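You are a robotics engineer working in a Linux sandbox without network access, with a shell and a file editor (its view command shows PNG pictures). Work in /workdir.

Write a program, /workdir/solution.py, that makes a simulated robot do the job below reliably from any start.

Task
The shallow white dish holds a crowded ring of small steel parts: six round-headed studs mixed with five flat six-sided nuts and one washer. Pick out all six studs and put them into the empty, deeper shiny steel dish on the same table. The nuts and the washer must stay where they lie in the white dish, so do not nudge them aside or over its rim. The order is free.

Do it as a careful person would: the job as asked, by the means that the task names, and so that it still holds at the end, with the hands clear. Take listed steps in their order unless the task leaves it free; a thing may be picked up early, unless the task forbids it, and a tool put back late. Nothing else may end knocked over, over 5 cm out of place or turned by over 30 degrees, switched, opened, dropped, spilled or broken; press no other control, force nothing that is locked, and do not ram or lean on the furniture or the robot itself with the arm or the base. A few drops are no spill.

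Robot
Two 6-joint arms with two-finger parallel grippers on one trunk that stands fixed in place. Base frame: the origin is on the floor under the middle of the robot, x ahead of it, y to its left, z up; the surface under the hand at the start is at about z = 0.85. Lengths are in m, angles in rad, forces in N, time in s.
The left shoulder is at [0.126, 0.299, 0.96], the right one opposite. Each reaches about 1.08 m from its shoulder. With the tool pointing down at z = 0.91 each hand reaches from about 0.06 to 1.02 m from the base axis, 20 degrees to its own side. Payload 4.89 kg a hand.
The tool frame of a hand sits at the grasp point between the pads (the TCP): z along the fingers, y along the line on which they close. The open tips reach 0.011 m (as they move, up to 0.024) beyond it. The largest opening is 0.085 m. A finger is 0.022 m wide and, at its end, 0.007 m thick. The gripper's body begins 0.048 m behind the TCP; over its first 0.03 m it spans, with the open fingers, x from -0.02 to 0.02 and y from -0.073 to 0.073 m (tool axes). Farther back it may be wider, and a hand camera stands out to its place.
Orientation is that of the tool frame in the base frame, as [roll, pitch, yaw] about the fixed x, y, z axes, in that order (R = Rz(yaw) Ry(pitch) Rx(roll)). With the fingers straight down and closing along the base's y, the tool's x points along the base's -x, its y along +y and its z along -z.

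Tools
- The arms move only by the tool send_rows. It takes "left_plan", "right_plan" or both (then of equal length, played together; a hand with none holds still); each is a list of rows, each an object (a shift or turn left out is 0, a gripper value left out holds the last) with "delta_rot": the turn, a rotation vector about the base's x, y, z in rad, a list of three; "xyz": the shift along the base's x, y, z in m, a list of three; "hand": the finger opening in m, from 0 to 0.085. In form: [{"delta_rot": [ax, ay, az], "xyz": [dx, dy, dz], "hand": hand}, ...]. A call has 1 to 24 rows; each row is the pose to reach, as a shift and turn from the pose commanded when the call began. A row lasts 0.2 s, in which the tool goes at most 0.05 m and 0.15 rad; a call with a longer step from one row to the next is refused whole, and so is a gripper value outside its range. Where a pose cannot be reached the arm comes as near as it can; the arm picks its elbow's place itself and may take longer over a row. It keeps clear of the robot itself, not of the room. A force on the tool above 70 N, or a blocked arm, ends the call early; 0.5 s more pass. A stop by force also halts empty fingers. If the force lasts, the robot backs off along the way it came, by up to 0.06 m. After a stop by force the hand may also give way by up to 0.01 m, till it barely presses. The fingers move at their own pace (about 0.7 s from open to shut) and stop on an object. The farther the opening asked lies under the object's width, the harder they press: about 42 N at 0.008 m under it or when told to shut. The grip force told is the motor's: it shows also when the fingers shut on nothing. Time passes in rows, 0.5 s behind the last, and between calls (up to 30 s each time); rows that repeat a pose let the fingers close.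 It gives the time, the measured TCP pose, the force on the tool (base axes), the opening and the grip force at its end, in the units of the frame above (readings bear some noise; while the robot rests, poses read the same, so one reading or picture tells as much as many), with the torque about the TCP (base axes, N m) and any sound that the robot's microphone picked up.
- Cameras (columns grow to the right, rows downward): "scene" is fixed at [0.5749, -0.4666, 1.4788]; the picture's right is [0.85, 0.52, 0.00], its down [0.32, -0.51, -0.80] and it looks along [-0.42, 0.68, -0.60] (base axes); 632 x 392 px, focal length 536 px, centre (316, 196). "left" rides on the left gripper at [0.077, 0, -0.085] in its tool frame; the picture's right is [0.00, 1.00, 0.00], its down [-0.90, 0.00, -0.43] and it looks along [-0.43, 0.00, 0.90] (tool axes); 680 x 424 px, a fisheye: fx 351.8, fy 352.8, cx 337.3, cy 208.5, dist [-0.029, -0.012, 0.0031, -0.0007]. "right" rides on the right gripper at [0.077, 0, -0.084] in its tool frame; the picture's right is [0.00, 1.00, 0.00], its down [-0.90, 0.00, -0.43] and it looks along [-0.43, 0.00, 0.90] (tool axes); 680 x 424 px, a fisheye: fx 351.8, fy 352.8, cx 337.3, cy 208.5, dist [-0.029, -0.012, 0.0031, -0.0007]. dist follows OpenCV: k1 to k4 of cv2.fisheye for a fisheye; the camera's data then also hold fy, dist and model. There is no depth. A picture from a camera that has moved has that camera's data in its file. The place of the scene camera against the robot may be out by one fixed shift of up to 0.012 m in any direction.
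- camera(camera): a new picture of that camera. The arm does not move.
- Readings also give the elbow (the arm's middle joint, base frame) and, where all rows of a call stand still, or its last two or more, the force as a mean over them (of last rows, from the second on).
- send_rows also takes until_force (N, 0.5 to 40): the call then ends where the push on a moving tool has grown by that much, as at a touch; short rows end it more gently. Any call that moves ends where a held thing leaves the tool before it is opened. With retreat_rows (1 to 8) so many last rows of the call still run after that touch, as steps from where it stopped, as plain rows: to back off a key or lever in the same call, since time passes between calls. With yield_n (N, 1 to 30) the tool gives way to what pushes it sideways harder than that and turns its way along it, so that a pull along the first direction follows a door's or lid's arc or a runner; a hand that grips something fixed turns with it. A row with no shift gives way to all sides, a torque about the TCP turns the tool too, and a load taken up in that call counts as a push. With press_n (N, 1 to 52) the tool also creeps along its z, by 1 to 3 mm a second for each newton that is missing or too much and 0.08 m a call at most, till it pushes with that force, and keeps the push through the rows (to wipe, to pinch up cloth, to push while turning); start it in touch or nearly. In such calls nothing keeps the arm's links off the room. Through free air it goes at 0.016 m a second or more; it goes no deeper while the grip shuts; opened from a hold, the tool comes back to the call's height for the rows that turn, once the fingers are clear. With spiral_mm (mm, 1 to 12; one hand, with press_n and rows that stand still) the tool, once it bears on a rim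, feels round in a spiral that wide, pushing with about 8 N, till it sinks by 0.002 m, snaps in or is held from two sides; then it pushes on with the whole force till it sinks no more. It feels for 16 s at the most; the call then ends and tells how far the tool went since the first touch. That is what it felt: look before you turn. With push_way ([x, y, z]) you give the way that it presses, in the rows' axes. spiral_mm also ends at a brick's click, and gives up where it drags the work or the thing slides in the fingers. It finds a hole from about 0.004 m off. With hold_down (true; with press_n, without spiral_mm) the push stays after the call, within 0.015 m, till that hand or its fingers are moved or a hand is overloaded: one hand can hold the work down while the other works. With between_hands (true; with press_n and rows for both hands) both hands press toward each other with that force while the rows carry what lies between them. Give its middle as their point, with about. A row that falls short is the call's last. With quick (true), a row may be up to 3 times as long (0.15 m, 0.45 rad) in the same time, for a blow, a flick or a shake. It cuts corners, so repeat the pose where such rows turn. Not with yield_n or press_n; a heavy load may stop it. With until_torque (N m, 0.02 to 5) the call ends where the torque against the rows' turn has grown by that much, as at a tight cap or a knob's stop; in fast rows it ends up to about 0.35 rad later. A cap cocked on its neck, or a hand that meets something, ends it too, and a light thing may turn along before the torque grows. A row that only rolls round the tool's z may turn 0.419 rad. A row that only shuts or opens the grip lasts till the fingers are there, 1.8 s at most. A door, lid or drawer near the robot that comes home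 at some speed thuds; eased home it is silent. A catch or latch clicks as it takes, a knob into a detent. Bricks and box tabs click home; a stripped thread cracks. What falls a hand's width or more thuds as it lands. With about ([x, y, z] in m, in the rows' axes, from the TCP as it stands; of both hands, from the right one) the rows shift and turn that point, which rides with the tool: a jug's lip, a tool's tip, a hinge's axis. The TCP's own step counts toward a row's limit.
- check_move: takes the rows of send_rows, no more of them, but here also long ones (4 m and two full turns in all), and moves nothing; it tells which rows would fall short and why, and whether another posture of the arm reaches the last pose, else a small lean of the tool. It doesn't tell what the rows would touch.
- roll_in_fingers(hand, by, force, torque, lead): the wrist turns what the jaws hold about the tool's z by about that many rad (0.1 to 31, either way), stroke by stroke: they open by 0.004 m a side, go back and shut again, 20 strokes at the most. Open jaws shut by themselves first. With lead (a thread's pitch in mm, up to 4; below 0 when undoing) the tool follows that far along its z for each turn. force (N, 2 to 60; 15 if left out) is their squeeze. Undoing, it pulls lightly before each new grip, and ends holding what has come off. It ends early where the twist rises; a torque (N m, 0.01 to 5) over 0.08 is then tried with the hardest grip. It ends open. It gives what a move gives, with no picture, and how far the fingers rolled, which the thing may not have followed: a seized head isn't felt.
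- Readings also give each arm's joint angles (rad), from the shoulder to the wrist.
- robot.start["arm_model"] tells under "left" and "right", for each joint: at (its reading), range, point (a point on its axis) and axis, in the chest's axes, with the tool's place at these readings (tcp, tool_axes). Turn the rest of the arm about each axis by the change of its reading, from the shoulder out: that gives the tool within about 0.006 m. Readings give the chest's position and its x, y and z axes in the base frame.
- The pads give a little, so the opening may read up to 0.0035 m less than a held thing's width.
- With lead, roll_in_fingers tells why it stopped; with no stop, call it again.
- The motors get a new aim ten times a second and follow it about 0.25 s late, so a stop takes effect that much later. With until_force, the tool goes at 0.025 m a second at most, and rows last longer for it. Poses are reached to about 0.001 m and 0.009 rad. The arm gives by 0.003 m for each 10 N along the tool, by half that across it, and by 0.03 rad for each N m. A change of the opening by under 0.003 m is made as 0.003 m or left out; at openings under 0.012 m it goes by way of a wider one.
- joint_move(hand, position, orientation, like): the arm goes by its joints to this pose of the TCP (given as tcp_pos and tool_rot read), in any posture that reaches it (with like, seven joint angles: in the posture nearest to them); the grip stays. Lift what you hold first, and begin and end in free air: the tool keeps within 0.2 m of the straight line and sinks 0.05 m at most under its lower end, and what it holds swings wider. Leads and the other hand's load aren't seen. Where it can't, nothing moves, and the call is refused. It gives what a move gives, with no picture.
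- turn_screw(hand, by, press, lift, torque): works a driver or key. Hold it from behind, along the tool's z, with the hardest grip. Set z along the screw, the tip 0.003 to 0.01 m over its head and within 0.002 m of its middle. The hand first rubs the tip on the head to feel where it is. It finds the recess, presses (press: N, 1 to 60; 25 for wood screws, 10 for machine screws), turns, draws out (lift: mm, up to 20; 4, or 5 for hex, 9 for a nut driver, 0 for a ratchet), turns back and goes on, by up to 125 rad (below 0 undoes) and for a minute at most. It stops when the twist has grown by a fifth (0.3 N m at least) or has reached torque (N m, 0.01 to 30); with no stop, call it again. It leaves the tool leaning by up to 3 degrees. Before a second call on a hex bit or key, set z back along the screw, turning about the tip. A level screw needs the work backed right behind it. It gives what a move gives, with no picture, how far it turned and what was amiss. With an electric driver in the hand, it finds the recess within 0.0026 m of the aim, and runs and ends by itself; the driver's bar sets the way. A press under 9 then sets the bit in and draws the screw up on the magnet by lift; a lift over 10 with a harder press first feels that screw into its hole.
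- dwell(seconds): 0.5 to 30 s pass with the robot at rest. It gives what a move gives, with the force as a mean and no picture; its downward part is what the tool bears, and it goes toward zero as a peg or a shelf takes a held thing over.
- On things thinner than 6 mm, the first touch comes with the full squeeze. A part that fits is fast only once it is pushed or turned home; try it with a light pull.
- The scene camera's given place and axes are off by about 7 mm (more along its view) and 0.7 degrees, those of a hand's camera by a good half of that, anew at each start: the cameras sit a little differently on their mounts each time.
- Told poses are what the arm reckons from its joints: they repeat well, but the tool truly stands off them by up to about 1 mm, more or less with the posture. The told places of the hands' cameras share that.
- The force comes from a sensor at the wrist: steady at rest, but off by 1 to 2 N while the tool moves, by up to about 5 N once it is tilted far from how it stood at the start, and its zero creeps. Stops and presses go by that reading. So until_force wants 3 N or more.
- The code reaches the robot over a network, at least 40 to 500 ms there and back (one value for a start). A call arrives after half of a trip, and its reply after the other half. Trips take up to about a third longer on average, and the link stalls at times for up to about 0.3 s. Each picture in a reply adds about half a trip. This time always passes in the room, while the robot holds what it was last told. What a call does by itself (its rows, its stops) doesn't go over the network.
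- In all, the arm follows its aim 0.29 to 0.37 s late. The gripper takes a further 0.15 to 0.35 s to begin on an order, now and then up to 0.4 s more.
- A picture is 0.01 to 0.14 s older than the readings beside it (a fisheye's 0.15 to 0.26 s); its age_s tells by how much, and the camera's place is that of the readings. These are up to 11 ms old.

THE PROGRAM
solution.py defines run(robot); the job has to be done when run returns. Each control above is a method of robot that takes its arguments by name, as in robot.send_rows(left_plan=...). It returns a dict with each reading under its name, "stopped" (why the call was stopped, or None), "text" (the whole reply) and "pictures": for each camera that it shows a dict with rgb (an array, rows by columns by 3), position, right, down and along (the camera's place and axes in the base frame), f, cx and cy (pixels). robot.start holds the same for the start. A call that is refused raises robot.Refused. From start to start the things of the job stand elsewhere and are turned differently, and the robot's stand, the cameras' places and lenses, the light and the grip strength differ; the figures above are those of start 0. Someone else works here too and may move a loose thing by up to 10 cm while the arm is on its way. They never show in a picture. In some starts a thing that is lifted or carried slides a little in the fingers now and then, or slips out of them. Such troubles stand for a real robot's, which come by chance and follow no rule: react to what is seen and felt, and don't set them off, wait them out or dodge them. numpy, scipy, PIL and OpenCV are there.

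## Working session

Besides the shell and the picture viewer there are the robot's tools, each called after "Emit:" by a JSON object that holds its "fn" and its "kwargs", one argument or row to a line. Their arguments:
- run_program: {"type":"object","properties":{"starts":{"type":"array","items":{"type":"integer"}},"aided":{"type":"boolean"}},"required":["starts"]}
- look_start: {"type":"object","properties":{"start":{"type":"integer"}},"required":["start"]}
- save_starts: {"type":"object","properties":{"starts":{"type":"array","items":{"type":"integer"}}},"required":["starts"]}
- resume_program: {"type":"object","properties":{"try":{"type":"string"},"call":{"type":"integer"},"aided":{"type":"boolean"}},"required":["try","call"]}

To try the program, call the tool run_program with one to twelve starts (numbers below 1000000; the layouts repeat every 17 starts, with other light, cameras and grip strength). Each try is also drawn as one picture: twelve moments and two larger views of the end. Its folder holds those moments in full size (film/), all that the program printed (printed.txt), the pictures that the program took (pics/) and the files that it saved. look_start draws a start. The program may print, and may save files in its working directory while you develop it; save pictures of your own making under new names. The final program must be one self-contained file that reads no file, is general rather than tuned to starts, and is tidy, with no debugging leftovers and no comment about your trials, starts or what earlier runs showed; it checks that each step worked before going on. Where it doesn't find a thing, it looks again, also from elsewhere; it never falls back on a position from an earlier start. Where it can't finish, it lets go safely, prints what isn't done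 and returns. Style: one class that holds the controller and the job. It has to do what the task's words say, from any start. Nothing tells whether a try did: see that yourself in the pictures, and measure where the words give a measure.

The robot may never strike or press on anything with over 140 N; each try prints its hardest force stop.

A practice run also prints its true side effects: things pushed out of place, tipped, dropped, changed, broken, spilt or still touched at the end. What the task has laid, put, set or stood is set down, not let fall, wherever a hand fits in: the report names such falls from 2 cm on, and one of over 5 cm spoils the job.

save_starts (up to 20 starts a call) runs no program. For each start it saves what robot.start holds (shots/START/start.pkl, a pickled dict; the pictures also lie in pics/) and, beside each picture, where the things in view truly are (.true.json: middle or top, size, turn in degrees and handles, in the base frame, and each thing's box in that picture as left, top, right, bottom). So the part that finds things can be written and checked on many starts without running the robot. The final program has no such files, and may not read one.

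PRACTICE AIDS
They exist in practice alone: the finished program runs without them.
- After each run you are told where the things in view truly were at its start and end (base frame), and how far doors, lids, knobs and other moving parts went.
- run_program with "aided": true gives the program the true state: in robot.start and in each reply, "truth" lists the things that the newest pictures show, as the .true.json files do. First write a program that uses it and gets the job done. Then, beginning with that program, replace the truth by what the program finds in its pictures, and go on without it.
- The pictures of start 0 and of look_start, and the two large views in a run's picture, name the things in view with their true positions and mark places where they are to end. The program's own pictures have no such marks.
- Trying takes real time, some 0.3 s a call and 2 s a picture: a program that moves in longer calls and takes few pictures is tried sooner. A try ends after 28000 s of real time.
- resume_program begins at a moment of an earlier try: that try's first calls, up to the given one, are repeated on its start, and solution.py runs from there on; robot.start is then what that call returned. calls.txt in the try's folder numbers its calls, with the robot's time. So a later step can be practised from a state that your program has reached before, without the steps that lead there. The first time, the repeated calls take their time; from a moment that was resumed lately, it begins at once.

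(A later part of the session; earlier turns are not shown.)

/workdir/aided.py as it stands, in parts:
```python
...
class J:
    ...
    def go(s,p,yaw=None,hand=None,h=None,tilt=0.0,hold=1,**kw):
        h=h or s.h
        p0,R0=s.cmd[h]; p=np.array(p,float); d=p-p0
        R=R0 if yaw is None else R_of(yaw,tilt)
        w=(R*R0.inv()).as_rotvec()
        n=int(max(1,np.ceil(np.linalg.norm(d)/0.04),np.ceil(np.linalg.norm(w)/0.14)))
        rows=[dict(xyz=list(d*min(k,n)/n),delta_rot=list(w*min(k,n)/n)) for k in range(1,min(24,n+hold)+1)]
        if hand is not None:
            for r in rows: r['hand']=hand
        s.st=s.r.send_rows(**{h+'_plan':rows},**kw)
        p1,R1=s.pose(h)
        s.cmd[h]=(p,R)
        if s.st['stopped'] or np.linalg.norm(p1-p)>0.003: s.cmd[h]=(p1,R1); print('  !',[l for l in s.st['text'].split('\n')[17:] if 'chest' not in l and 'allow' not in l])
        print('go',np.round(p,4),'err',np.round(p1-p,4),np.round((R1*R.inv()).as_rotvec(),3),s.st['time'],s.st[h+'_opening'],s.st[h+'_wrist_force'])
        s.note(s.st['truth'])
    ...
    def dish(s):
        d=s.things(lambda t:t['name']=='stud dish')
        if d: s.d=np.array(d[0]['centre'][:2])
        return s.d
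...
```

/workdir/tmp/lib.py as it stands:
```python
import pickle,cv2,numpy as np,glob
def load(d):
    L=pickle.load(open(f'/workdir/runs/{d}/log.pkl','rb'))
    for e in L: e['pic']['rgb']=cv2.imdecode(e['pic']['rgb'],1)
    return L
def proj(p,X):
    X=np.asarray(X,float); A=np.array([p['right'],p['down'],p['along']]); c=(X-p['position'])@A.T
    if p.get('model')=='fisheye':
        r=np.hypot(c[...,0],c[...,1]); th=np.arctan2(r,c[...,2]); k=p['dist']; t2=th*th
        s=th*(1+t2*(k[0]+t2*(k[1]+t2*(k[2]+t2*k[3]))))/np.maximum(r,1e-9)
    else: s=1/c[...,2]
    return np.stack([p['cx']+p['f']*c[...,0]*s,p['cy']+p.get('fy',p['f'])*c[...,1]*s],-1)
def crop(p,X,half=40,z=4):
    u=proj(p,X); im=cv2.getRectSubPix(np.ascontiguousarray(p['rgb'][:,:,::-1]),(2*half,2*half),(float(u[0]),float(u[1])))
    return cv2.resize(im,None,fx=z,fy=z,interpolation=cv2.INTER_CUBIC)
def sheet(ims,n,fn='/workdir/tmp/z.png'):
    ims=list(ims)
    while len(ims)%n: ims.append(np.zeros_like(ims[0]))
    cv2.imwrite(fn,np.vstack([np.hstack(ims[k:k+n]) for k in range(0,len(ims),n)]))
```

View /workdir/tmp/z.png

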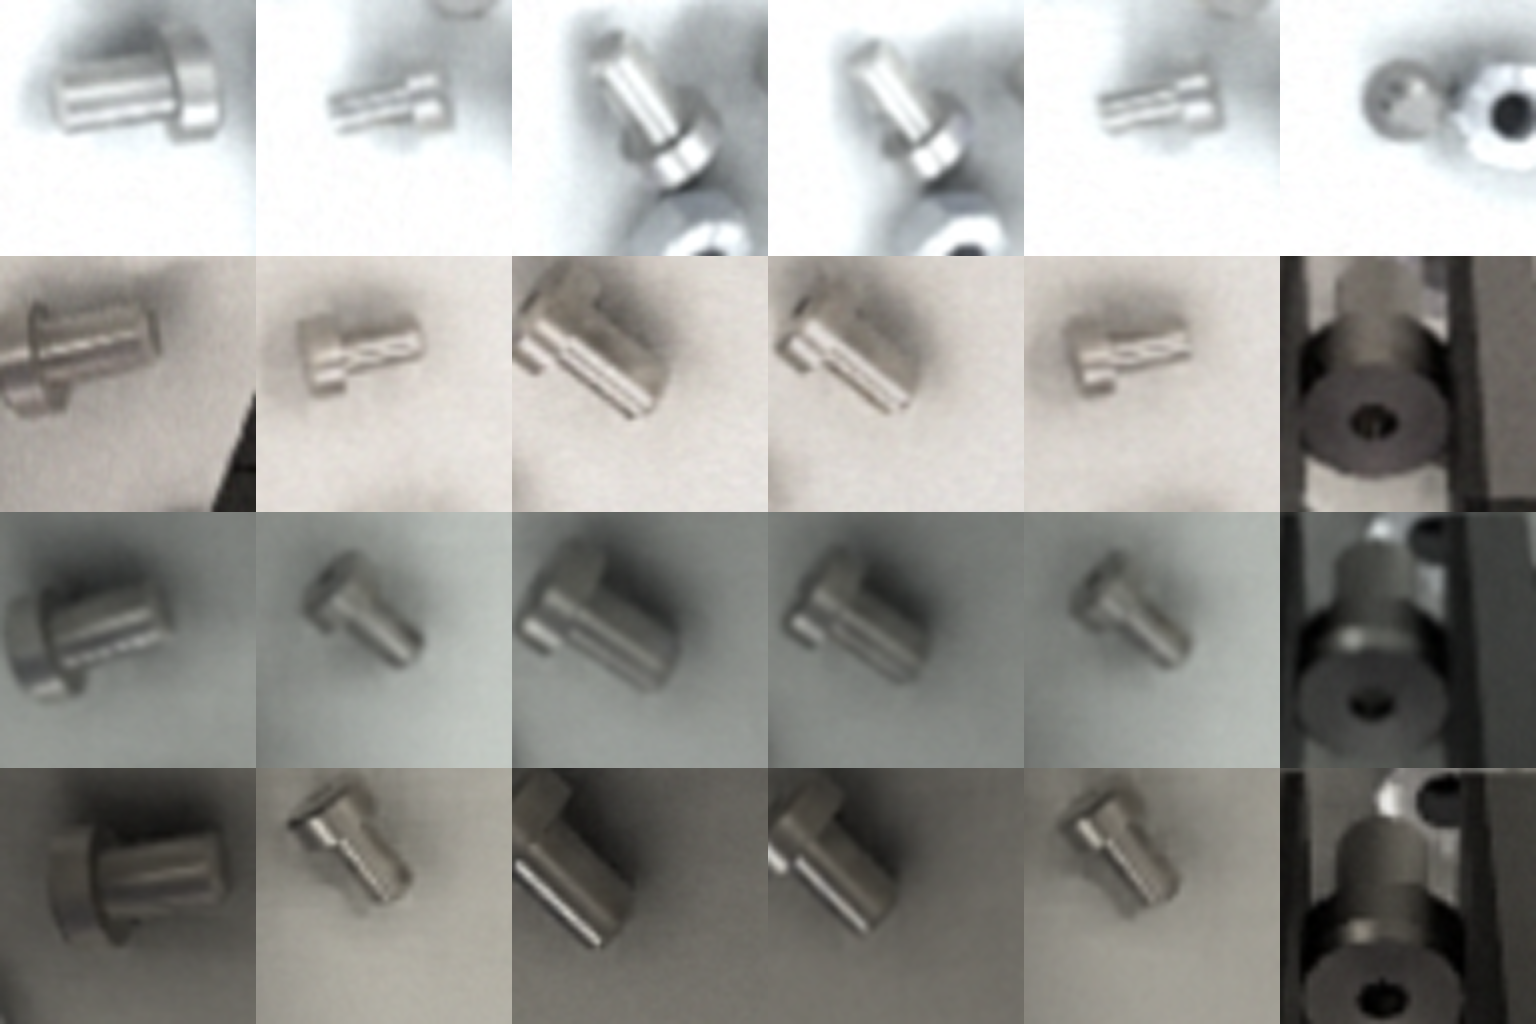

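View /workdir/tmp/z2.png

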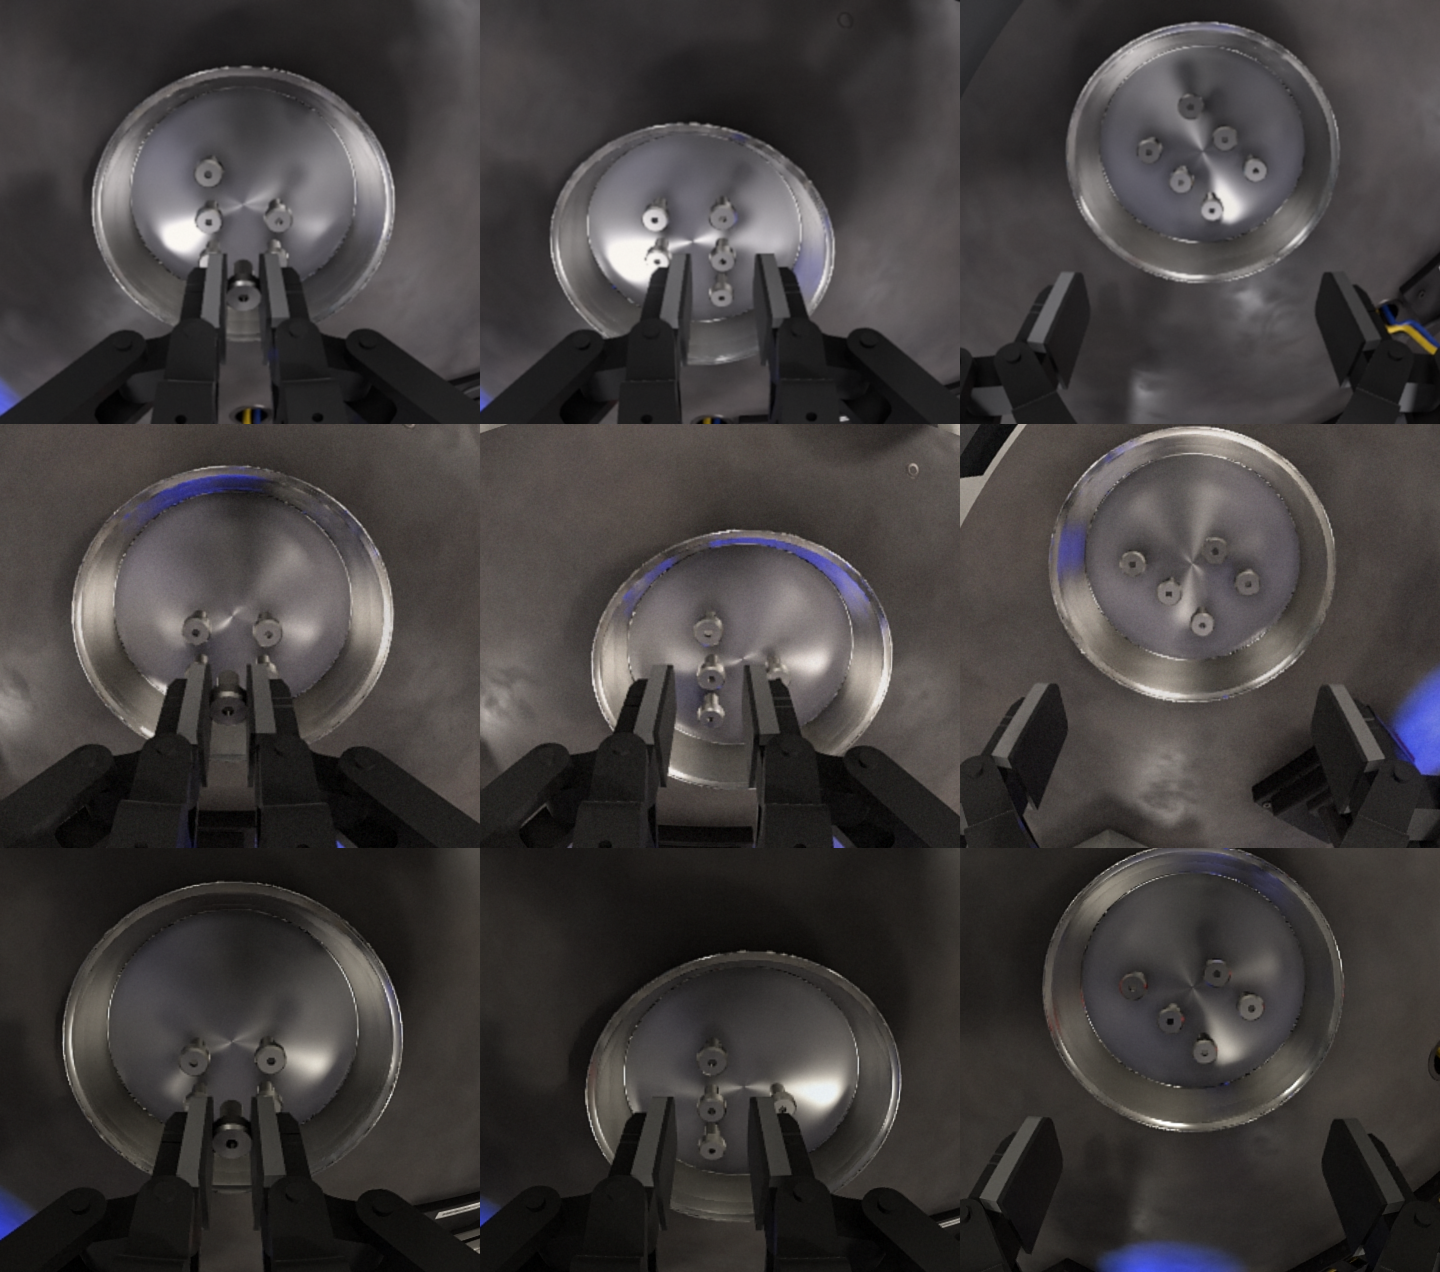

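```bash
cd /workdir
cat > tmp/vis.py <<'E'
import cv2
import numpy as np
from scipy.ndimage import map_coordinates
from scipy.optimize import least_squares
from scipy.spatial.transform import Rotation

TABLE = 0.85

class View:
    def __init__(self, picture, opening=None):
        self.picture = picture
        self.grey = np.log(picture["rgb"].astype(np.float32).mean(axis=2) + 20.0)
        self.told_axes = np.array([picture["right"], picture["down"], picture["along"]], float)
        self.told_eye = np.array(picture["position"], float)
        self.correct(np.zeros(6))
        self.free = np.ones(self.grey.shape, np.uint8)
        if opening is not None:
            self.free[int(picture['cy'])+40:] = 0
    def correct(self, mount):
        self.eye = self.told_eye + mount[:3] @ self.told_axes
        self.axes = Rotation.from_rotvec(mount[3:]).as_matrix() @ self.told_axes
    def project(self, points):
        p = self.picture
        c = (points - self.eye) @ self.axes.T
        if p.get("model") == "fisheye":
            r = np.maximum(np.hypot(c[..., 0], c[..., 1]), 1e-9)
            angle = np.arctan2(r, c[..., 2])
            scale = angle * np.polyval([*p["dist"][::-1], 1.0], angle ** 2) / r
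        else:
            scale = 1.0 / np.maximum(c[..., 2], 1e-3)
        return np.stack([p["cx"] + p["f"] * c[..., 0] * scale, p["cy"] + p.get("fy", p["f"]) * c[..., 1] * scale], axis=-1)
    def rays(self, px):
        p = self.picture
        xy = cv2.fisheye.undistortPoints(px.reshape(-1,1,2).astype(float), np.array([[p['f'],0,p['cx']],[0,p['fy'],p['cy']],[0,0,1]]), np.array(p['dist'])).reshape(-1,2)
        return np.c_[xy, np.ones(len(xy))]
    def sample(self, image, points):
        px = self.project(points)
        return map_coordinates(image, [px[..., 1], px[..., 0]], order=1, mode='constant')

def rim_points(view, c, R, z, reach=0.008):
    a = np.linspace(0, 2*np.pi, 180, endpoint=False)
    n = np.c_[np.cos(a), np.sin(a), 0*a]
    r = R + np.arange(-reach, reach, 0.0002)
    P = np.array([*c, z]) + n[:, None]*r[None, :, None]
    g = view.sample(cv2.GaussianBlur(view.grey,(0,0),0.8), P)
    ok = view.sample(view.free.astype(np.float32), P).min(1) > 0.99
    d = g[:, :-2] - g[:, 2:]
    k = d.argmax(1) + 1
    return view.project(P[np.arange(len(a)), k][ok])

def calibrate(views, c, R=0.094, z=0.872, freeR=False):
    x = np.r_[np.zeros(6), c, R]
    for reach in (0.010, 0.004):
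        rays = [v.rays(rim_points(v, x[6:8], x[8], z, reach)) for v in views]
        def res(x):
            out = []
            for v, ray in zip(views, rays):
                v.correct(x[:6]); d = ray @ v.axes
                hit = v.eye[:2] + d[:, :2]*((z - v.eye[2])/d[:, 2:])
                out.append((np.linalg.norm(hit - x[6:8], axis=1) - x[8])/0.0005)
            return np.concatenate(out + [x[:3]/0.003*3, x[3:6]/0.006*3, [(x[8]-R)/(0.002 if freeR else 1e-5)]])
        s = least_squares(res, x, loss='soft_l1', x_scale=0.001); x = s.x; r = res(x)
    return x, np.median(np.abs(r))*0.5
E
cd tmp; cat > c1.py <<'E'
from lib import *; from vis import *
np.set_printoptions(precision=2,suppress=True,linewidth=150)
acc={}
for i in range(6):
    L=load(f'004_start{i}')
    V=[View(e['pic'],0.085) for e in L[:4]]
    c=np.mean([t['centre'][:2] for t in L[0]['truth'] if t['size'][0]<0.03],0)
    x,r=calibrate(V,c,freeR=True)
    print(i,x[:3]*1000,np.degrees(x[3:6]),(x[6:8]-c)*1000,x[8]*1000,r)
    for e in L:
        v=View(e['pic']); v.correct(x[:6])
        for t in e['truth']:
            n=t['name'].split()[-1]
            if n in('stud','nut','washer') and t['tilt']<3 and t['centre'][2]<0.866 and e['tag'] in('pre','held','over'):
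                z={'stud':0.8735,'nut':0.862,'washer':0.8565}[n]
                u=v.project(np.array([*t['centre'][:2],z]))
                if 30<u[1]<235 and 100<u[0]<580:
                    g=np.arange(-16,16.01,0.125)/1000; X,Y=np.meshgrid(g,g)
                    im=v.sample(v.grey,np.stack([X+t['centre'][0]+x[6]-c[0],Y+t['centre'][1]+x[7]-c[1],0*X+z],-1))
                    gy,gx=np.gradient(cv2.GaussianBlur(im,(0,0),1.5))
                    acc.setdefault(n,[]).append((im-im.mean(),np.minimum(np.hypot(gx,gy),0.03)))
ims=[]
for k in (0,1):
  for n,a in acc.items():
    m=np.mean([b[k] for b in a],0); ims.append(cv2.normalize(m,None,0,255,cv2.NORM_MINMAX).astype(np.uint8))
    if k:
        rr=np.hypot(X,Y)*1000; pr=[m[(rr>q-.125)&(rr<=q+.125)].mean() for q in np.arange(0.5,14,0.25)]
        print(n,len(a),[0.5+0.25*j for j in range(1,len(pr)-1) if pr[j]>pr[j-1] and pr[j]>pr[j+1]])
sheet(ims,6)
E
python3 c1.py
```

```text
0 [-1.73 -2.77 -3.38] [ 0.22 -0.05 -0.03] [-0.01  0.65] 94.79398831841351 0.18980086062297952
1 [ 1.74  3.67 -0.97] [ 0.12  0.47 -0.01] [0.02 0.09] 94.81773660984712 0.17403799787160668
2 [-0.1   0.41  0.04] [-0.2   0.08 -0.02] [-0.23  0.17] 94.94966399538136 0.17276528817159603
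3 [3.4  3.19 6.77] [ 0.25 -0.1  -0.03] [-0.42  0.96] 94.60730494878081 0.1465527652330656
4 [0.91 0.55 5.78] [ 0.45 -0.18 -0.02] [-0.51 -0.36] 95.09545238527004 0.1714208325526989
5 [ -6.6  -18.29  -7.39] [  4.04   2.67 -19.92] [-0.55 -0.18] 100.36401586807578 1.0068617207518864
stud 246 [1.5, 6.75]
nut 381 [1.0, 4.0, 8.75]
washer 87 [2.25, 6.25, 12.0]
```

View /workdir/tmp/z.png

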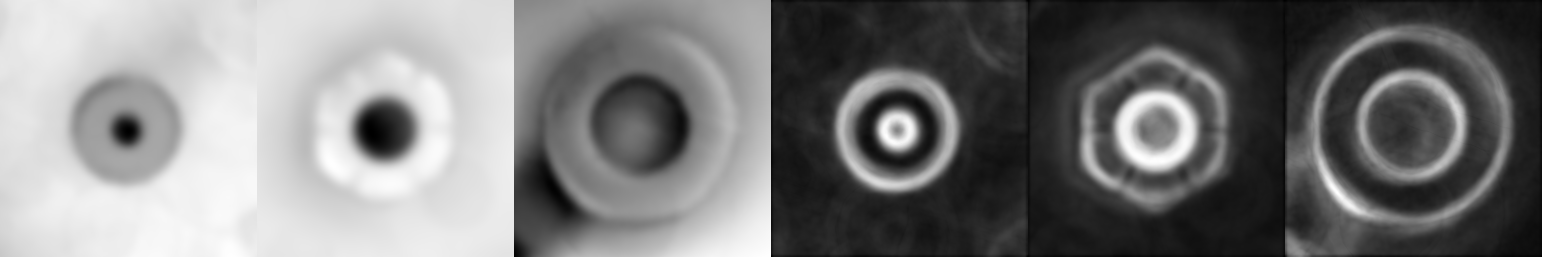

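```bash
cd /workdir/tmp; python3 - <<'E'
from lib import *; from vis import *
L=load('004_start5'); ims=[]
c=np.mean([t['centre'][:2] for t in L[0]['truth'] if t['size'][0]<0.03],0)
for e in L[:4]:
    v=View(e['pic'],0.085); im=e['pic']['rgb'][:,:,::-1].copy()
    for p in rim_points(v,c,0.0948,0.872,0.01): cv2.circle(im,tuple(int(q) for q in p),1,(0,0,255),-1)
    ims.append(im[:340,150:530])
sheet(ims,4)
E
```

```text
(no output)
```

View /workdir/tmp/z.png

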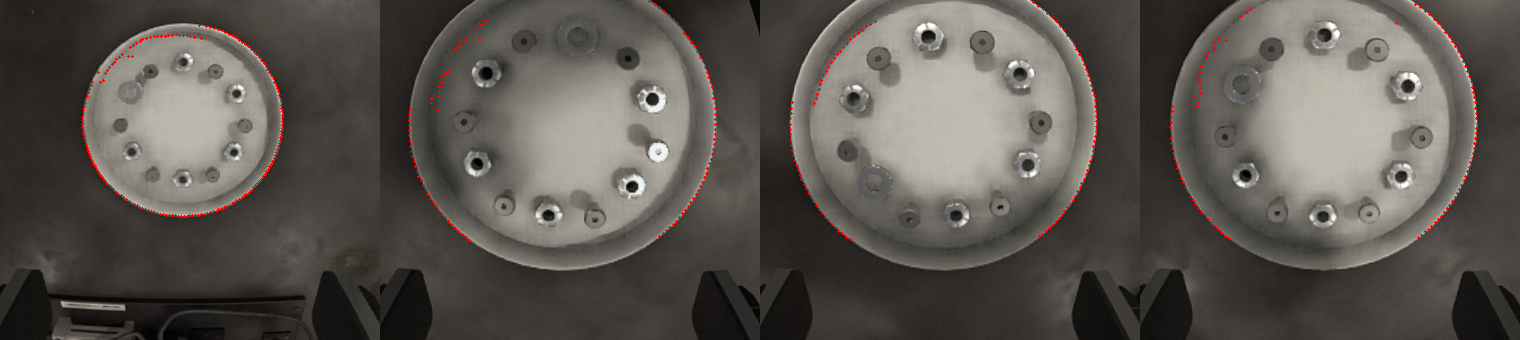

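```bash
cd /workdir; mkdir -p src; cat > src/a_vision.py <<'E'
"""Move the six studs from the white dish into the steel dish, leaving nuts and washer alone."""

from dataclasses import dataclass

import cv2
import numpy as np
from numpy.lib.stride_tricks import sliding_window_view
from scipy.ndimage import map_coordinates
from scipy.optimize import least_squares, minimize
from scipy.spatial.transform import Rotation

UP = np.array([0.0, 0.0, 1.0])
TABLE = 0.85

# Stud: a flat round head with a small recess, on a thinner shank.
HEAD_RADIUS, HEAD_THICKNESS, RECESS_RADIUS = 0.00675, 0.005, 0.0018
SHANK_RADIUS, SHANK_LENGTH = 0.004, 0.0145
FOOT = HEAD_THICKNESS / 2 + SHANK_LENGTH  # from the head's middle to the shank's end
LYING_PITCH = np.arctan2(HEAD_RADIUS - SHANK_RADIUS, SHANK_LENGTH)
NUT_RADIUS, NUT_HOLE, NUT_HEIGHT = 0.0095, 0.004, 0.008
WASHER_RADIUS, WASHER_HOLE, WASHER_HEIGHT = 0.012, 0.00625, 0.0025

# Gripper, in the tool frame.
TIP, TIP_WIDE_OPEN = 0.0235, 0.011  # how far the fingertips reach beyond the TCP
FINGER_WIDTH, FINGER_THICKNESS, WIDE_OPEN = 0.022, 0.0075, 0.085


@dataclass
class Dish:
    """A round dish: its make and, once it is found, the place of its middle."""

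    name: str
    rim_radius: float
    rim_z: float
    floor_radius: float
    floor_z: float
    xy: np.ndarray = None


@dataclass
class Part:
    """A small part. A stud's point is the middle of its head, its axis runs from foot to head."""

    kind: str
    point: np.ndarray
    axis: np.ndarray
    score: float = 0.0

    @property
    def lying(self):
        return self.kind == "stud" and abs(self.axis[2]) < 0.7

    def discs(self):
        """The room that it takes, as rows of x, y, radius and top z."""
        x, y, z = self.point
        if self.kind == "nut":
            return np.array([[x, y, NUT_RADIUS, z + NUT_HEIGHT]])
        if self.kind == "washer":
            return np.array([[x, y, WASHER_RADIUS, z + WASHER_HEIGHT]])
        if not self.lying:
            return np.array([[x, y, HEAD_RADIUS, z + (HEAD_THICKNESS / 2 if self.axis[2] > 0 else FOOT)]])
        across = unit(np.cross(UP, self.axis))
        head = [(self.point + s * across, 0.0032, HEAD_RADIUS) for s in (-0.004, 0.0, 0.004)]
        shank = [(self.point - s * self.axis, 0.0045, SHANK_RADIUS) for s in (0.005, 0.009, 0.0135)]
        return np.array([[p[0], p[1], radius, p[2] + rise] for p, radius, rise in head + shank])

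    def gap_to(self, other):
        a, b = self.discs()[:, None], other.discs()[None]
        return float((np.linalg.norm(a[..., :2] - b[..., :2], axis=-1) - a[..., 2] - b[..., 2]).min())

    def outline(self, eye):
        """The edges that show from this eye, as offsets from the point and their tangents."""
        if self.kind == "stud":
            return stud_outline(self.axis, unit(eye - self.point))
        if self.kind == "washer":
            edges = [circle(WASHER_HOLE, WASHER_HEIGHT, 24), circle(WASHER_RADIUS, WASHER_HEIGHT, 36)]
        else:
            edges = [circle(NUT_HOLE, NUT_HEIGHT, 30), hexagon(np.arctan2(self.axis[1], self.axis[0]))]
        return tuple(np.concatenate(column) for column in zip(*edges))


def unit(vector):
    return vector / max(np.linalg.norm(vector), 1e-12)


def heading(yaw, pitch=0.0):
    return np.array([np.cos(yaw) * np.cos(pitch), np.sin(yaw) * np.cos(pitch), np.sin(pitch)])


def circle(radius, z, count):
    """Points and tangents of a level circle."""
    angle = np.arange(count) * 2 * np.pi / count
    cos, sin, zero = np.cos(angle), np.sin(angle), np.zeros(count)
    return np.c_[radius * cos, radius * sin, zero + z], np.c_[-sin, cos, zero]


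def hexagon(yaw):
    """Points and tangents of a nut's six upper edges."""
    points, tangents = [], []
    for side in yaw + np.arange(6) * np.pi / 3:
        along = heading(side + np.pi / 2)
        for s in np.linspace(-0.0033, 0.0033, 4):
            points.append(0.87 * NUT_RADIUS * heading(side) + s * along + 0.85 * NUT_HEIGHT * UP)
            tangents.append(along)
    return np.array(points), np.array(tangents)


def stud_outline(axis, to_eye):
    """Points and tangents of a stud's visible edges: the rims and flanks of two cylinders."""
    near = unit(to_eye - (to_eye @ axis) * axis + 1e-6 * np.cross(axis, [0.6, 0.7, 0.4]))
    frame = np.array([near, np.cross(axis, near), axis])
    ray_near, _, ray_axis = frame @ to_eye + 1e-9
    half = HEAD_THICKNESS / 2
    cylinders = [(HEAD_RADIUS, -half, half), (SHANK_RADIUS, -FOOT, -half)]
    edges = [circle(HEAD_RADIUS, half, 36), circle(HEAD_RADIUS, -half, 36),
             circle(SHANK_RADIUS, -FOOT, 20), circle(RECESS_RADIUS, half, 12)]
    for radius, low, high in cylinders:
        count = int((high - low) * ray_near / 0.0008)
        levels = low + (np.arange(count) + 0.5) * (high - low) / max(count, 1)
        for side in (-radius, radius):
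            edges.append((np.c_[0 * levels, 0 * levels + side, levels], np.tile(UP, (count, 1))))
    points, tangents = (np.concatenate(column) for column in zip(*edges))
    shown = np.ones(len(points), bool)
    for radius, low, high in cylinders:
        chord = np.sqrt(np.maximum((0.98 * radius) ** 2 - points[:, 1] ** 2, 0.0))
        radial = (np.array([-chord, chord]) - points[:, 0]) / ray_near
        axial = np.sort((np.array([[low], [high]]) - points[:, 2]) / ray_axis, axis=0)
        enters = np.maximum(np.maximum(radial[0], axial[0]), 0.0)
        shown &= np.minimum(radial[1], axial[1]) - enters < 0.0003
    return points[shown] @ frame, tangents[shown] @ frame


class View:
    """One picture with its camera; for a hand's camera, the gripper is masked out."""

    def __init__(self, picture, mount=np.zeros(6), opening=None):
        self.picture = picture
        self.grey = np.log(picture["rgb"].astype(np.float32).mean(axis=2) + 20.0)
        self.free = np.zeros(self.grey.shape, np.float32)
        self.free[2:-2, 2:-2] = 1.0
        self.remount(mount)
        if opening is not None:
            self.mask_gripper(opening)

    def remount(self, mount):
        """Correct the told camera pose by a shift and a turn in the camera's own axes."""
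        told = np.array([self.picture[key] for key in ("right", "down", "along")], float)
        self.eye = np.array(self.picture["position"], float) + mount[:3] @ told
        self.axes = Rotation.from_rotvec(mount[3:]).as_matrix() @ told

    def mask_gripper(self, opening):
        tool_to_camera = np.array([[0.0, 1.0, 0.0], [-0.903, 0.0, -0.43], [-0.43, 0.0, 0.903]])
        tip = np.interp(opening, [0.04, WIDE_OPEN], [TIP, TIP_WIDE_OPEN]) + 0.006
        inner = opening / 2 - 0.006 if opening > 0.02 else 0.0
        corners = np.array([[x, y, z] for x in (-0.016, 0.016)
                            for y, z in ((inner, tip), (opening / 2 + 0.016, tip), (inner, -0.08), (0.12, -0.045))])
        for side in (-1, 1):
            seen = (corners * [1, side, 1] - [0.077, 0.0, -0.085]) @ tool_to_camera.T
            cv2.fillConvexPoly(self.free, cv2.convexHull(self.pixels(seen).astype(np.int32)), 0.0)

    def pixels(self, seen):
        """Pixels of points that are given in the camera's axes."""
        lens = self.picture
        if lens.get("model") == "fisheye":
            radius = np.maximum(np.hypot(seen[..., 0], seen[..., 1]), 1e-9)
            angle = np.minimum(np.arctan2(radius, seen[..., 2]), 1.5)
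            scale = angle * np.polyval([*lens["dist"][::-1], 1.0], angle ** 2) / radius
        else:
            scale = 1.0 / np.maximum(seen[..., 2], 1e-3)
        return np.stack([lens["cx"] + lens["f"] * seen[..., 0] * scale,
                         lens["cy"] + lens.get("fy", lens["f"]) * seen[..., 1] * scale], axis=-1)

    def sample(self, points):
        """Brightness at a 2-D array of base-frame points, and whether each is in sight."""
        where = self.pixels((points - self.eye) @ self.axes.T).astype(np.float32)
        return (cv2.remap(self.grey, where, None, cv2.INTER_CUBIC, borderMode=cv2.BORDER_REPLICATE),
                cv2.remap(self.free, where, None, cv2.INTER_LINEAR) > 0.99)


class EdgeMap:
    """A view's sharp edges, laid out on a level plane.

    Each cell holds the edge's strength with its doubled direction as a complex number, so
    that it does not matter whether shiny steel looks brighter or darker than its ground.
    """

    def __init__(self, view, low, high, z, cell):
        self.eye, self.low, self.z, self.cell = view.eye, np.array(low, float), z, cell
        xs, ys = (a + cell * np.arange(int(round((b - a) / cell))) for a, b in zip(low, high))
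        self.grey, seen = view.sample(np.stack(np.meshgrid(xs, ys, [z]), axis=-1)[:, :, 0])
        self.seen = cv2.erode(seen.astype(np.float32), np.ones((5, 5), np.uint8))
        dy, dx = np.gradient(blur(self.grey, 0.8))
        energy = dx * dx + dy * dy
        noise = 4.0 * np.median(energy[seen]) + 1e-5 if seen.any() else 1.0
        weight = self.seen / (blur(energy, 2.0) + noise)
        cos, sin = (dx * dx - dy * dy) * weight, 2 * dx * dy * weight
        self.edges = ((cos - blur(cos, 3.0)) + 1j * (sin - blur(sin, 3.0))) * self.seen

    def trace(self, part):
        """Where a part's outline falls in this map: cells (x, y) and weighted edge directions."""
        offsets, tangents = part.outline(self.eye)
        rays = part.point + offsets - self.eye
        cells = ((self.eye + rays * (self.z - self.eye[2]) / rays[:, 2:])[:, :2] - self.low) / self.cell
        flat = tangents - rays * tangents[:, 2:] / rays[:, 2:]
        along = flat[:, 0] + 1j * flat[:, 1]
        length = np.minimum(np.abs(along), 1.0)
        return cells, -np.exp(-2j * np.angle(along)) * length / length.sum()

    def match(self, part):
        """The edge strength along a part's outline, and the share of the outline in sight."""
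        cells, directions = self.trace(part)
        where = cells.T[::-1]
        return (float((map_coordinates(self.edges, where, order=1) @ directions).real),
                float(map_coordinates(self.seen, where, order=1) @ np.abs(directions)))

    def match_tile(self, part, size):
        """The same for a square of shifts around the part's place, by whole cells."""
        cells, directions = self.trace(part)
        limit = np.array(self.seen.shape[::-1]) - size
        x, y = np.clip(np.rint(cells).astype(int) - size // 2, 0, limit).T
        edges, seen = (sliding_window_view(layer, (size, size))[y, x] for layer in (self.edges, self.seen))
        return (np.tensordot(directions.astype(np.complex64), edges, 1).real,
                np.tensordot(np.abs(directions).astype(np.float32), seen, 1))

    def match_circle(self, radius):
        """The edge strength along a circle round every cell."""
        cells = radius / self.cell
        x, y = np.meshgrid(*[np.arange(-int(cells) - 3, int(cells) + 4)] * 2)
        ring = np.exp(-0.5 * ((np.hypot(x, y) - cells) / 0.7) ** 2)
        kernel = ring / ring.sum() * np.exp(2j * np.arctan2(y, x))
        return sum(cv2.filter2D(np.ascontiguousarray(take(self.edges)), -1, take(kernel).astype(np.float32),
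                                borderType=cv2.BORDER_CONSTANT) for take in (np.real, np.imag))


def blur(image, sigma):
    return cv2.GaussianBlur(image, (0, 0), sigma)


def resting_poses(floor_z, studs_only=False):
    """The ways in which a part can rest on a level floor, as (kind, height, axis)."""
    lying_z = floor_z + HEAD_RADIUS * np.cos(LYING_PITCH) + HEAD_THICKNESS / 2 * np.sin(LYING_PITCH)
    poses = [("stud", floor_z + FOOT, UP), ("stud", floor_z + HEAD_THICKNESS / 2, -UP)]
    poses += [("stud", lying_z, heading(yaw, LYING_PITCH)) for yaw in np.radians(np.arange(0, 360, 10))]
    if not studs_only:
        poses += [("nut", floor_z, heading(yaw)) for yaw in np.radians([0, 15, 30, 45])]
        poses += [("washer", floor_z, UP)]
    return poses


def edge_maps(views, xy, reach, floor_z):
    """Fine edge maps of the square round xy, at about the height of the small parts."""
    return [EdgeMap(view, xy - reach - 0.05, xy + reach + 0.05, floor_z + 0.01, 0.0005) for view in views]


def agreement(matches):
    """One score from the (strength, share in sight) of several views."""
    strength, share = np.sum(matches, axis=0)
    return strength / np.maximum(share, 0.8 * min(len(matches), 2))


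def fit(part, maps):
    """Shift a part, and turn a lying stud, until its outline fits the pictures best."""
    yaw, pitch = np.arctan2(part.axis[1], part.axis[0]), np.arcsin(part.axis[2])

    def moved(step):
        axis = heading(yaw + 0.1 * step[2], pitch) if part.lying else part.axis
        return Part(part.kind, part.point + 0.001 * np.array([step[0], step[1], 0.0]), axis)

    def misfit(step):
        return -agreement([edge_map.match(moved(step)) for edge_map in maps])

    count = 3 if part.lying else 2
    simplex = np.vstack([np.zeros(count), 0.5 * np.eye(count)])
    best = minimize(misfit, simplex[0], method="Nelder-Mead",
                    options={"initial_simplex": simplex, "xatol": 0.1, "fatol": 0.005})
    fitted = moved(best.x)
    fitted.score = -best.fun
    return fitted


def find_parts(maps, xy, reach, poses, least):
    """The parts within reach of xy that score at least so much, the clearest first."""
    size, cell = 60, maps[0].cell
    count = int(np.ceil(2 * reach / (size * cell)))
    steps = (np.arange(count) - (count - 1) / 2) * size * cell
    shifts = np.stack(np.meshgrid(*[(np.arange(size) - size // 2) * cell] * 2), axis=-1)
    candidates = []
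    for middle in xy + np.array([[dx, dy] for dx in steps for dy in steps]):
        inside = np.linalg.norm(middle + shifts - xy, axis=-1) <= reach
        if not inside.any():
            continue
        for kind, z, axis in poses:
            part = Part(kind, np.array([*middle, z]), axis)
            scores = agreement([edge_map.match_tile(part, size) for edge_map in maps]) * inside
            peaks = (scores >= 0.8 * least) & (scores == cv2.dilate(scores, np.ones((9, 9), np.uint8)))
            candidates += [Part(kind, np.array([*(middle + shift), z]), axis, score)
                           for shift, score in zip(shifts[peaks], scores[peaks])]
    parts = []
    for candidate in sorted(candidates, key=lambda part: -part.score):
        if all(candidate.gap_to(part) > -0.003 for part in parts):
            parts.append(fit(candidate, maps))
    return sorted((part for part in parts if part.score >= least), key=lambda part: -part.score)


def find_rim(view, dish, low, high, cell):
    """The best place for a dish within a rectangle, and its score."""
    margin = dish.rim_radius + 10 * cell
    rim = EdgeMap(view, np.array(low) - margin, np.array(high) + margin, dish.rim_z, cell)
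    edge = int(margin / cell)
    scores = rim.match_circle(dish.rim_radius)[edge:-edge, edge:-edge]
    row, column = np.unravel_index(scores.argmax(), scores.shape)
    return rim.low + (np.array([column, row]) + edge) * cell, float(scores.max())


def rim_rays(view, dish, xy, band):
    """Rays, in the camera's axes, to the bright rim's outer edge."""
    outward = circle(1.0, 0.0, 180)[0]
    radii = dish.rim_radius + np.arange(-band, band, 0.0002)
    points = np.array([*xy, dish.rim_z]) + outward[:, None] * radii[:, None]
    grey, seen = view.sample(points)
    edge = (grey[:, :-4] - grey[:, 4:]).argmax(axis=1) + 2
    return (points[np.arange(len(points)), edge][seen.all(axis=1)] - view.eye) @ view.axes.T


def calibrate(views, dish):
    """Fit the hand camera's mount and the dish's place to its rim, seen from several sides.

    Returns both, and the median misfit of the rim in metres.
    """
    places = [find_rim(view, dish, dish.xy - 0.04, dish.xy + 0.04, 0.002)[0] for view in views]
    state = np.r_[np.zeros(6), np.mean(places, axis=0)]

    def misfits(trial):
        errors = []
        for view, rays in zip(views, edges):
            view.remount(trial[:6])
            rays = rays @ view.axes
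            hits = view.eye[:2] + rays[:, :2] * (dish.rim_z - view.eye[2]) / rays[:, 2:]
            errors.append((np.linalg.norm(hits - trial[6:], axis=1) - dish.rim_radius) / 0.0005)
        return np.concatenate(errors + [trial[:3] / 0.002, trial[3:6] / 0.003])

    for band in (0.007, 0.003):
        edges = [rim_rays(view, dish, xy, band) for view, xy in zip(views, places)]
        state = least_squares(misfits, state, loss="soft_l1", x_scale=0.001).x
        misfit = 0.0005 * np.median(np.abs(misfits(state)))
        places = [state[6:]] * len(views)
    return state[:6], state[6:], misfit

E
cd tmp; cat > c2.py <<'E'
import sys,time; sys.path.insert(0,'../src')
from lib import *; from a_vision import *
np.set_printoptions(precision=2,suppress=True,linewidth=150)
def white(xy=None): return Dish('white',0.0948,0.872,0.085,0.854,xy)
def opening(e): return e['st'][e['cam']+'_opening']
def cal(L):
    V=[View(e['pic'],opening=opening(e)) for e in L[:4]]
    c=np.mean([t['centre'][:2] for t in L[0]['truth'] if t['size'][0]<0.03],0)
    m,xy,r=calibrate(V,white(c+0.005)); return m,xy,r,c
def kind(t): return t['name'].split()[-1]
def judge(P,truth,c,R):
    T=[t for t in truth if t['size'][0]<0.03 and np.linalg.norm(t['centre'][:2]-c)<R and t['centre'][2]<0.88]
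    out={};false=[];used=set()
    for p in P:
        mid=p.point-(0.00725*p.axis if p.kind=='stud' else 0)
        ok=[k for k,t in enumerate(T) if k not in used and kind(t)==p.kind and np.linalg.norm(t['centre'][:2]-mid[:2])<0.004 and (p.kind!='stud' or abs(np.degrees(np.arccos(p.axis[2]))-t['tilt'])<35)]
        lab=p.kind+('' if p.kind!='stud' else 'L' if p.lying else 'U' if p.axis[2]>0 else 'I')
        if ok: used.add(ok[0]); out.setdefault(lab,[]).append((p.score,1000*np.linalg.norm(T[ok[0]]['centre'][:2]-mid[:2])))
        else: false.append((lab,round(p.score,2)))
    miss=[(kind(t),t['tilt']) for k,t in enumerate(T) if k not in used]
    return ' '.join(f'{k}:{min(a[0] for a in v):.2f}/{max(a[1] for a in v):.1f}mm' for k,v in sorted(out.items()))+f' false {false[:3]} miss {miss}'
if __name__=='__main__':
  for i in range(6):
    L=load(f'004_start{i}')
    m,xy,r,c=cal(L)
    print(i,m[:3]*1000,np.degrees(m[3:6]),(xy-c)*1000,round(r*1000,2))
    sets=[L[1:4],L[1:3]]+[[e] for e in L if e['tag']=='over'][-3:]
    for S in sets:
        t=time.time()
        V=[View(e['pic'],m,opening(e)) for e in S]
        P=find_parts(edge_maps(V,xy,0.082,0.854),xy,0.082,resting_poses(0.854),0.15)
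        print('  ',len(S),judge(P,S[-1]['truth'],c,0.09),round(time.time()-t,1))
E
python3 c2.py
```

```text
0 [-1.92 -2.82 -3.19] [ 0.22 -0.11 -0.05] [-0.    0.78] 0.18
   3 nut:0.72/0.9mm studU:0.43/1.0mm washer:0.36/0.9mm false [('studI', np.float64(0.27)), ('studI', np.float64(0.25)), ('studI', np.float64(0.22))] miss [] 5.0
   2 nut:0.76/0.9mm studU:0.43/1.0mm washer:0.43/0.9mm false [('studL', np.float64(0.28)), ('studU', np.float64(0.24)), ('studI', np.float64(0.23))] miss [] 3.9
   1 nut:0.76/1.0mm studU:0.79/0.9mm washer:0.45/0.9mm false [('studI', np.float64(0.47)), ('studI', np.float64(0.39)), ('studL', np.float64(0.29))] miss [] 3.0
   1 nut:0.76/1.0mm studU:1.21/0.8mm washer:0.32/1.2mm false [('studL', np.float64(0.29)), ('studI', np.float64(0.25)), ('studL', np.float64(0.24))] miss [] 2.9
   1 nut:0.74/1.3mm washer:0.36/2.1mm false [('studL', np.float64(0.28)), ('studL', np.float64(0.24)), ('studL', np.float64(0.23))] miss [] 2.0
1 [ 1.88  3.57 -0.65] [ 0.11  0.5  -0.04] [-0.01  0.1 ] 0.19
   3 nut:0.69/0.6mm studU:0.48/0.7mm washer:0.23/0.8mm false [('studL', np.float64(0.18))] miss [] 3.0
   2 nut:0.71/0.7mm studU:0.59/0.9mm washer:0.25/0.6mm false [('studL', np.float64(0.3)), ('studL', np.float64(0.17)), ('studL', np.float64(0.15))] miss [] 2.3
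   1 nut:0.77/1.0mm studU:1.01/0.7mm false [('studI', np.float64(0.42)), ('studL', np.float64(0.39)), ('studL', np.float64(0.32))] miss [('stud', 79), ('stud', 0), ('washer', 0)] 2.3
   1 nut:0.69/1.2mm studI:0.82/0.3mm studU:1.13/0.7mm false [('studL', np.float64(0.33)), ('studL', np.float64(0.33)), ('studL', np.float64(0.3))] miss [('washer', 0)] 2.0
   1 nut:0.66/1.4mm studI:0.65/0.4mm false [('studL', np.float64(0.37)), ('studL', np.float64(0.33)), ('studL', np.float64(0.32))] miss [('washer', 0)] 1.6
2 [0.04 0.45 0.69] [-0.24  0.12 -0.07] [-0.23  0.17] 0.17
   3 nut:0.81/0.5mm studU:0.48/0.7mm false [('studI', np.float64(0.25)), ('studL', np.float64(0.18)), ('studL', np.float64(0.17))] miss [('washer', 0)] 3.6
   2 nut:0.73/0.5mm studU:0.49/0.7mm false [('studI', np.float64(0.35)), ('studL', np.float64(0.3)), ('studL', np.float64(0.23))] miss [('washer', 0)] 4.0
   1 nut:0.81/0.5mm studU:1.10/0.7mm washer:0.35/0.4mm false [('studU', np.float64(0.31)), ('studL', np.float64(0.29)), ('studL', np.float64(0.25))] miss [] 2.5
   1 nut:0.78/0.6mm studU:1.09/0.8mm false [('studL', np.float64(0.35)), ('studI', np.float64(0.26)), ('studL', np.float64(0.26))] miss [('washer', 0)] 2.1
   1 nut:0.81/0.5mm washer:0.42/1.9mm false [('studL', np.float64(0.26)), ('studL', np.float64(0.24)), ('studL', np.float64(0.23))] miss [] 2.3
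3 [3.35 3.16 6.52] [ 0.27 -0.11 -0.06] [-0.4   0.95] 0.18
   3 nut:0.78/1.3mm studU:0.46/1.4mm washer:0.37/1.6mm false [('studI', np.float64(0.19)), ('studL', np.float64(0.16)), ('studL', np.float64(0.15))] miss [] 4.8
   2 nut:0.80/1.4mm studU:0.48/1.5mm washer:0.30/1.6mm false [('studL', np.float64(0.23)), ('studL', np.float64(0.2)), ('studI', np.float64(0.19))] miss [] 3.8
   1 nut:0.79/1.5mm studL:0.48/0.7mm studU:0.79/1.4mm washer:0.64/1.8mm false [('studL', np.float64(0.27)), ('studU', np.float64(0.26)), ('studL', np.float64(0.24))] miss [] 3.1
   1 nut:0.86/1.4mm studL:0.41/1.8mm studU:0.86/1.5mm washer:0.62/1.3mm false [('studL', np.float64(0.26)), ('studL', np.float64(0.24)), ('studL', np.float64(0.24))] miss [] 2.9
   1 nut:0.81/1.4mm studL:0.41/1.5mm washer:0.56/1.8mm false [('studL', np.float64(0.27)), ('studL', np.float64(0.25)), ('studL', np.float64(0.22))] miss [] 2.5
4 [0.98 0.59 6.73] [ 0.4  -0.16 -0.01] [-0.53 -0.41] 0.18
   3 nut:0.71/0.9mm studU:0.32/1.1mm washer:0.40/0.9mm false [('studI', np.float64(0.33)), ('studL', np.float64(0.19)), ('studI', np.float64(0.18))] miss [] 5.3
   2 nut:0.64/0.9mm studU:0.31/1.1mm false [('studI', np.float64(0.29)), ('studI', np.float64(0.28)), ('studL', np.float64(0.26))] miss [('washer', 0)] 3.8
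   1 nut:0.72/1.1mm studL:0.47/0.4mm studU:0.79/0.9mm washer:0.56/0.9mm false [('studU', np.float64(0.42)), ('studL', np.float64(0.29)), ('studL', np.float64(0.27))] miss [] 2.9
   1 nut:0.76/0.9mm studL:0.46/0.6mm studU:0.94/1.1mm washer:0.60/1.0mm false [('studL', np.float64(0.3)), ('studL', np.float64(0.26)), ('studL', np.float64(0.25))] miss [] 2.7
   1 nut:0.72/0.7mm studL:0.48/0.7mm washer:0.53/0.7mm false [('studL', np.float64(0.28)), ('studL', np.float64(0.23)), ('studL', np.float64(0.23))] miss [] 2.5
5 [-0.75 -0.28 15.2 ] [ 0.71 -0.94  0.16] [-0.18  0.15] 0.18
   3 nut:0.88/1.0mm studU:0.50/1.1mm washer:0.42/0.7mm false [('studI', np.float64(0.29)), ('studI', np.float64(0.24)), ('studL', np.float64(0.21))] miss [] 5.2
   2 nut:0.81/1.0mm studU:0.44/1.1mm washer:0.38/0.6mm false [('studL', np.float64(0.29)), ('studI', np.float64(0.28)), ('studL', np.float64(0.26))] miss [('stud', 0)] 4.6
   1 nut:1.01/1.0mm studU:0.81/1.2mm washer:0.71/0.7mm false [('studU', np.float64(0.51)), ('studL', np.float64(0.48)), ('studL', np.float64(0.31))] miss [('stud', 79)] 4.4
   1 nut:1.00/1.0mm studU:1.29/0.8mm washer:0.73/0.6mm false [('studL', np.float64(0.47)), ('studL', np.float64(0.34)), ('nut', np.float64(0.32))] miss [('stud', 79)] 3.2
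   1 nut:0.96/1.1mm studL:0.42/0.5mm washer:0.42/0.7mm false [('studL', np.float64(0.34)), ('studL', np.float64(0.3)), ('studL', np.float64(0.28))] miss [] 2.9
```

```bash
cd /workdir/tmp; cat > c3.py <<'E'
from c2 import *
for i in range(6):
    L=load(f'004_start{i}')
    m,xy,r,c=cal(L)
    T0=[t for t in L[0]['truth'] if t['size'][0]<0.03 and kind(t)!='washer']
    obs=[]
    for n,e in enumerate(L):
        if e['tag'] not in('cal','over','pre','hi'): continue
        if i==1 and n>22: break
        v=View(e['pic'],m,opening(e)); M=edge_maps([v],xy,0.07,0.854)
        for k,t in enumerate(T0):
            if not any(u['centre']==t['centre'] for u in e['truth']): continue
            z=0.854+(FOOT if kind(t)=='stud' else 0)
            best=None
            for dx in(-1,0,1):
              for dy in(-1,0,1):
                p=Part(kind(t),np.array([*(t['centre'][:2]+xy-c+np.array([dx,dy])*0.001),z]),UP if kind(t)=='stud' else heading(np.pi/6*0+np.pi/2*0))
                s=agreement([M[0].match(p)])
                if best is None or s>best[0]: best=(s,p)
            p=fit(best[1],M)
            if p.score>0.55 and M[0].match(p)[1]>0.95:
                top=p.point+(0.0025 if p.kind=='stud' else 0.008)*UP
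                ray=(top-v.eye)@v.axes.T; obs.append((v,k,ray/ray[2],n))
    def res(x,mode):
        out=[]
        for v,k,ray,n in obs:
            v.remount(x[:6]); th=np.arctan(np.hypot(*ray[:2])); r=np.r_[ray[:2]*np.tan(th*(1+x[6]))/np.tan(th),1]@v.axes
            z=0.8735+x[7] if kind(T0[k])=='stud' else 0.862+x[8]
            out.append(((v.eye+r*(z-v.eye[2])/r[2])[:2]-x[9+2*k:11+2*k])*1000)
        return np.r_[np.ravel(out),x[8]*1e5,x[6]*(1e5 if mode==0 else 0)]
    x0=np.r_[m,0,0,0,np.ravel([t['centre'][:2] for t in T0])]
    print(i,'rim ',m[:3]*1000,np.degrees(m[3:6]),'rms',res(x0,0).std().round(2))
    for mode in(0,1):
        s=least_squares(res,x0,args=(mode,),x_scale=0.001,loss='soft_l1',f_scale=0.3); x=s.x
        print('  ba',len(obs),x[:3]*1000,np.degrees(x[3:6]),'f%',round(x[6]*100,2),'dz stud',round(x[7]*1000,2),'rms',s.fun.std().round(2),'off',((x[9:]-x0[9:]).reshape(-1,2).mean(0)*1000))
E
python3 c3.py
```

```text
0 rim  [-1.92 -2.82 -3.19] [ 0.22 -0.11 -0.05] rms 0.51
  ba 115 [-2.26 -2.67 -2.2 ] [ 0.17 -0.19  0.15] f% -0.0 dz stud -0.35 rms 0.19 off [-1.42  0.93]
  ba 115 [-2.29 -2.35 -3.32] [ 0.08 -0.2   0.15] f% -0.68 dz stud -0.34 rms 0.18 off [-2.76 -0.98]
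1 rim  [ 1.88  3.57 -0.65] [ 0.11  0.5  -0.04] rms 0.52
  ba 79 [0.42 3.73 0.35] [0.05 0.15 0.11] f% 0.0 dz stud -0.79 rms 0.17 off [-0.08  0.08]
  ba 79 [0.44 3.53 1.02] [0.11 0.15 0.11] f% 0.4 dz stud -0.84 rms 0.17 off [-0.08  0.08]
2 rim  [0.04 0.45 0.69] [-0.24  0.12 -0.07] rms 0.43
  ba 110 [-0.5   0.59  1.63] [-0.3  -0.02 -0.  ] f% -0.0 dz stud -0.57 rms 0.17 off [-0.22  0.18]
  ba 110 [-0.5   0.64  1.43] [-0.32 -0.02 -0.  ] f% -0.12 dz stud -0.56 rms 0.17 off [-0.22  0.18]
3 rim  [3.35 3.16 6.52] [ 0.27 -0.11 -0.06] rms 0.79
  ba 109 [2.82 3.34 7.76] [ 0.17 -0.29  0.23] f% 0.0 dz stud -0.32 rms 0.16 off [-0.35  0.76]
  ba 109 [2.83 3.21 8.15] [ 0.21 -0.28  0.22] f% 0.25 dz stud -0.34 rms 0.16 off [-0.34  0.76]
4 rim  [0.98 0.59 6.73] [ 0.4  -0.16 -0.01] rms 0.3
  ba 100 [1.46 0.19 7.5 ] [ 0.48 -0.07  0.16] f% -0.0 dz stud -0.63 rms 0.18 off [ 0.9  -3.53]
  ba 100 [1.41 0.47 6.61] [ 0.38 -0.08  0.16] f% -0.57 dz stud -0.59 rms 0.18 off [ 0.46 -1.52]
5 rim  [-0.75 -0.28 15.2 ] [ 0.71 -0.94  0.16] rms 0.66
  ba 107 [-0.14  0.49 16.73] [ 0.54 -0.81  0.22] f% -0.0 dz stud -0.06 rms 0.28 off [-0.28  0.07]
  ba 107 [-0.11  0.91 15.42] [ 0.39 -0.8   0.23] f% -0.88 dz stud -0.06 rms 0.27 off [-0.3   0.07]
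```

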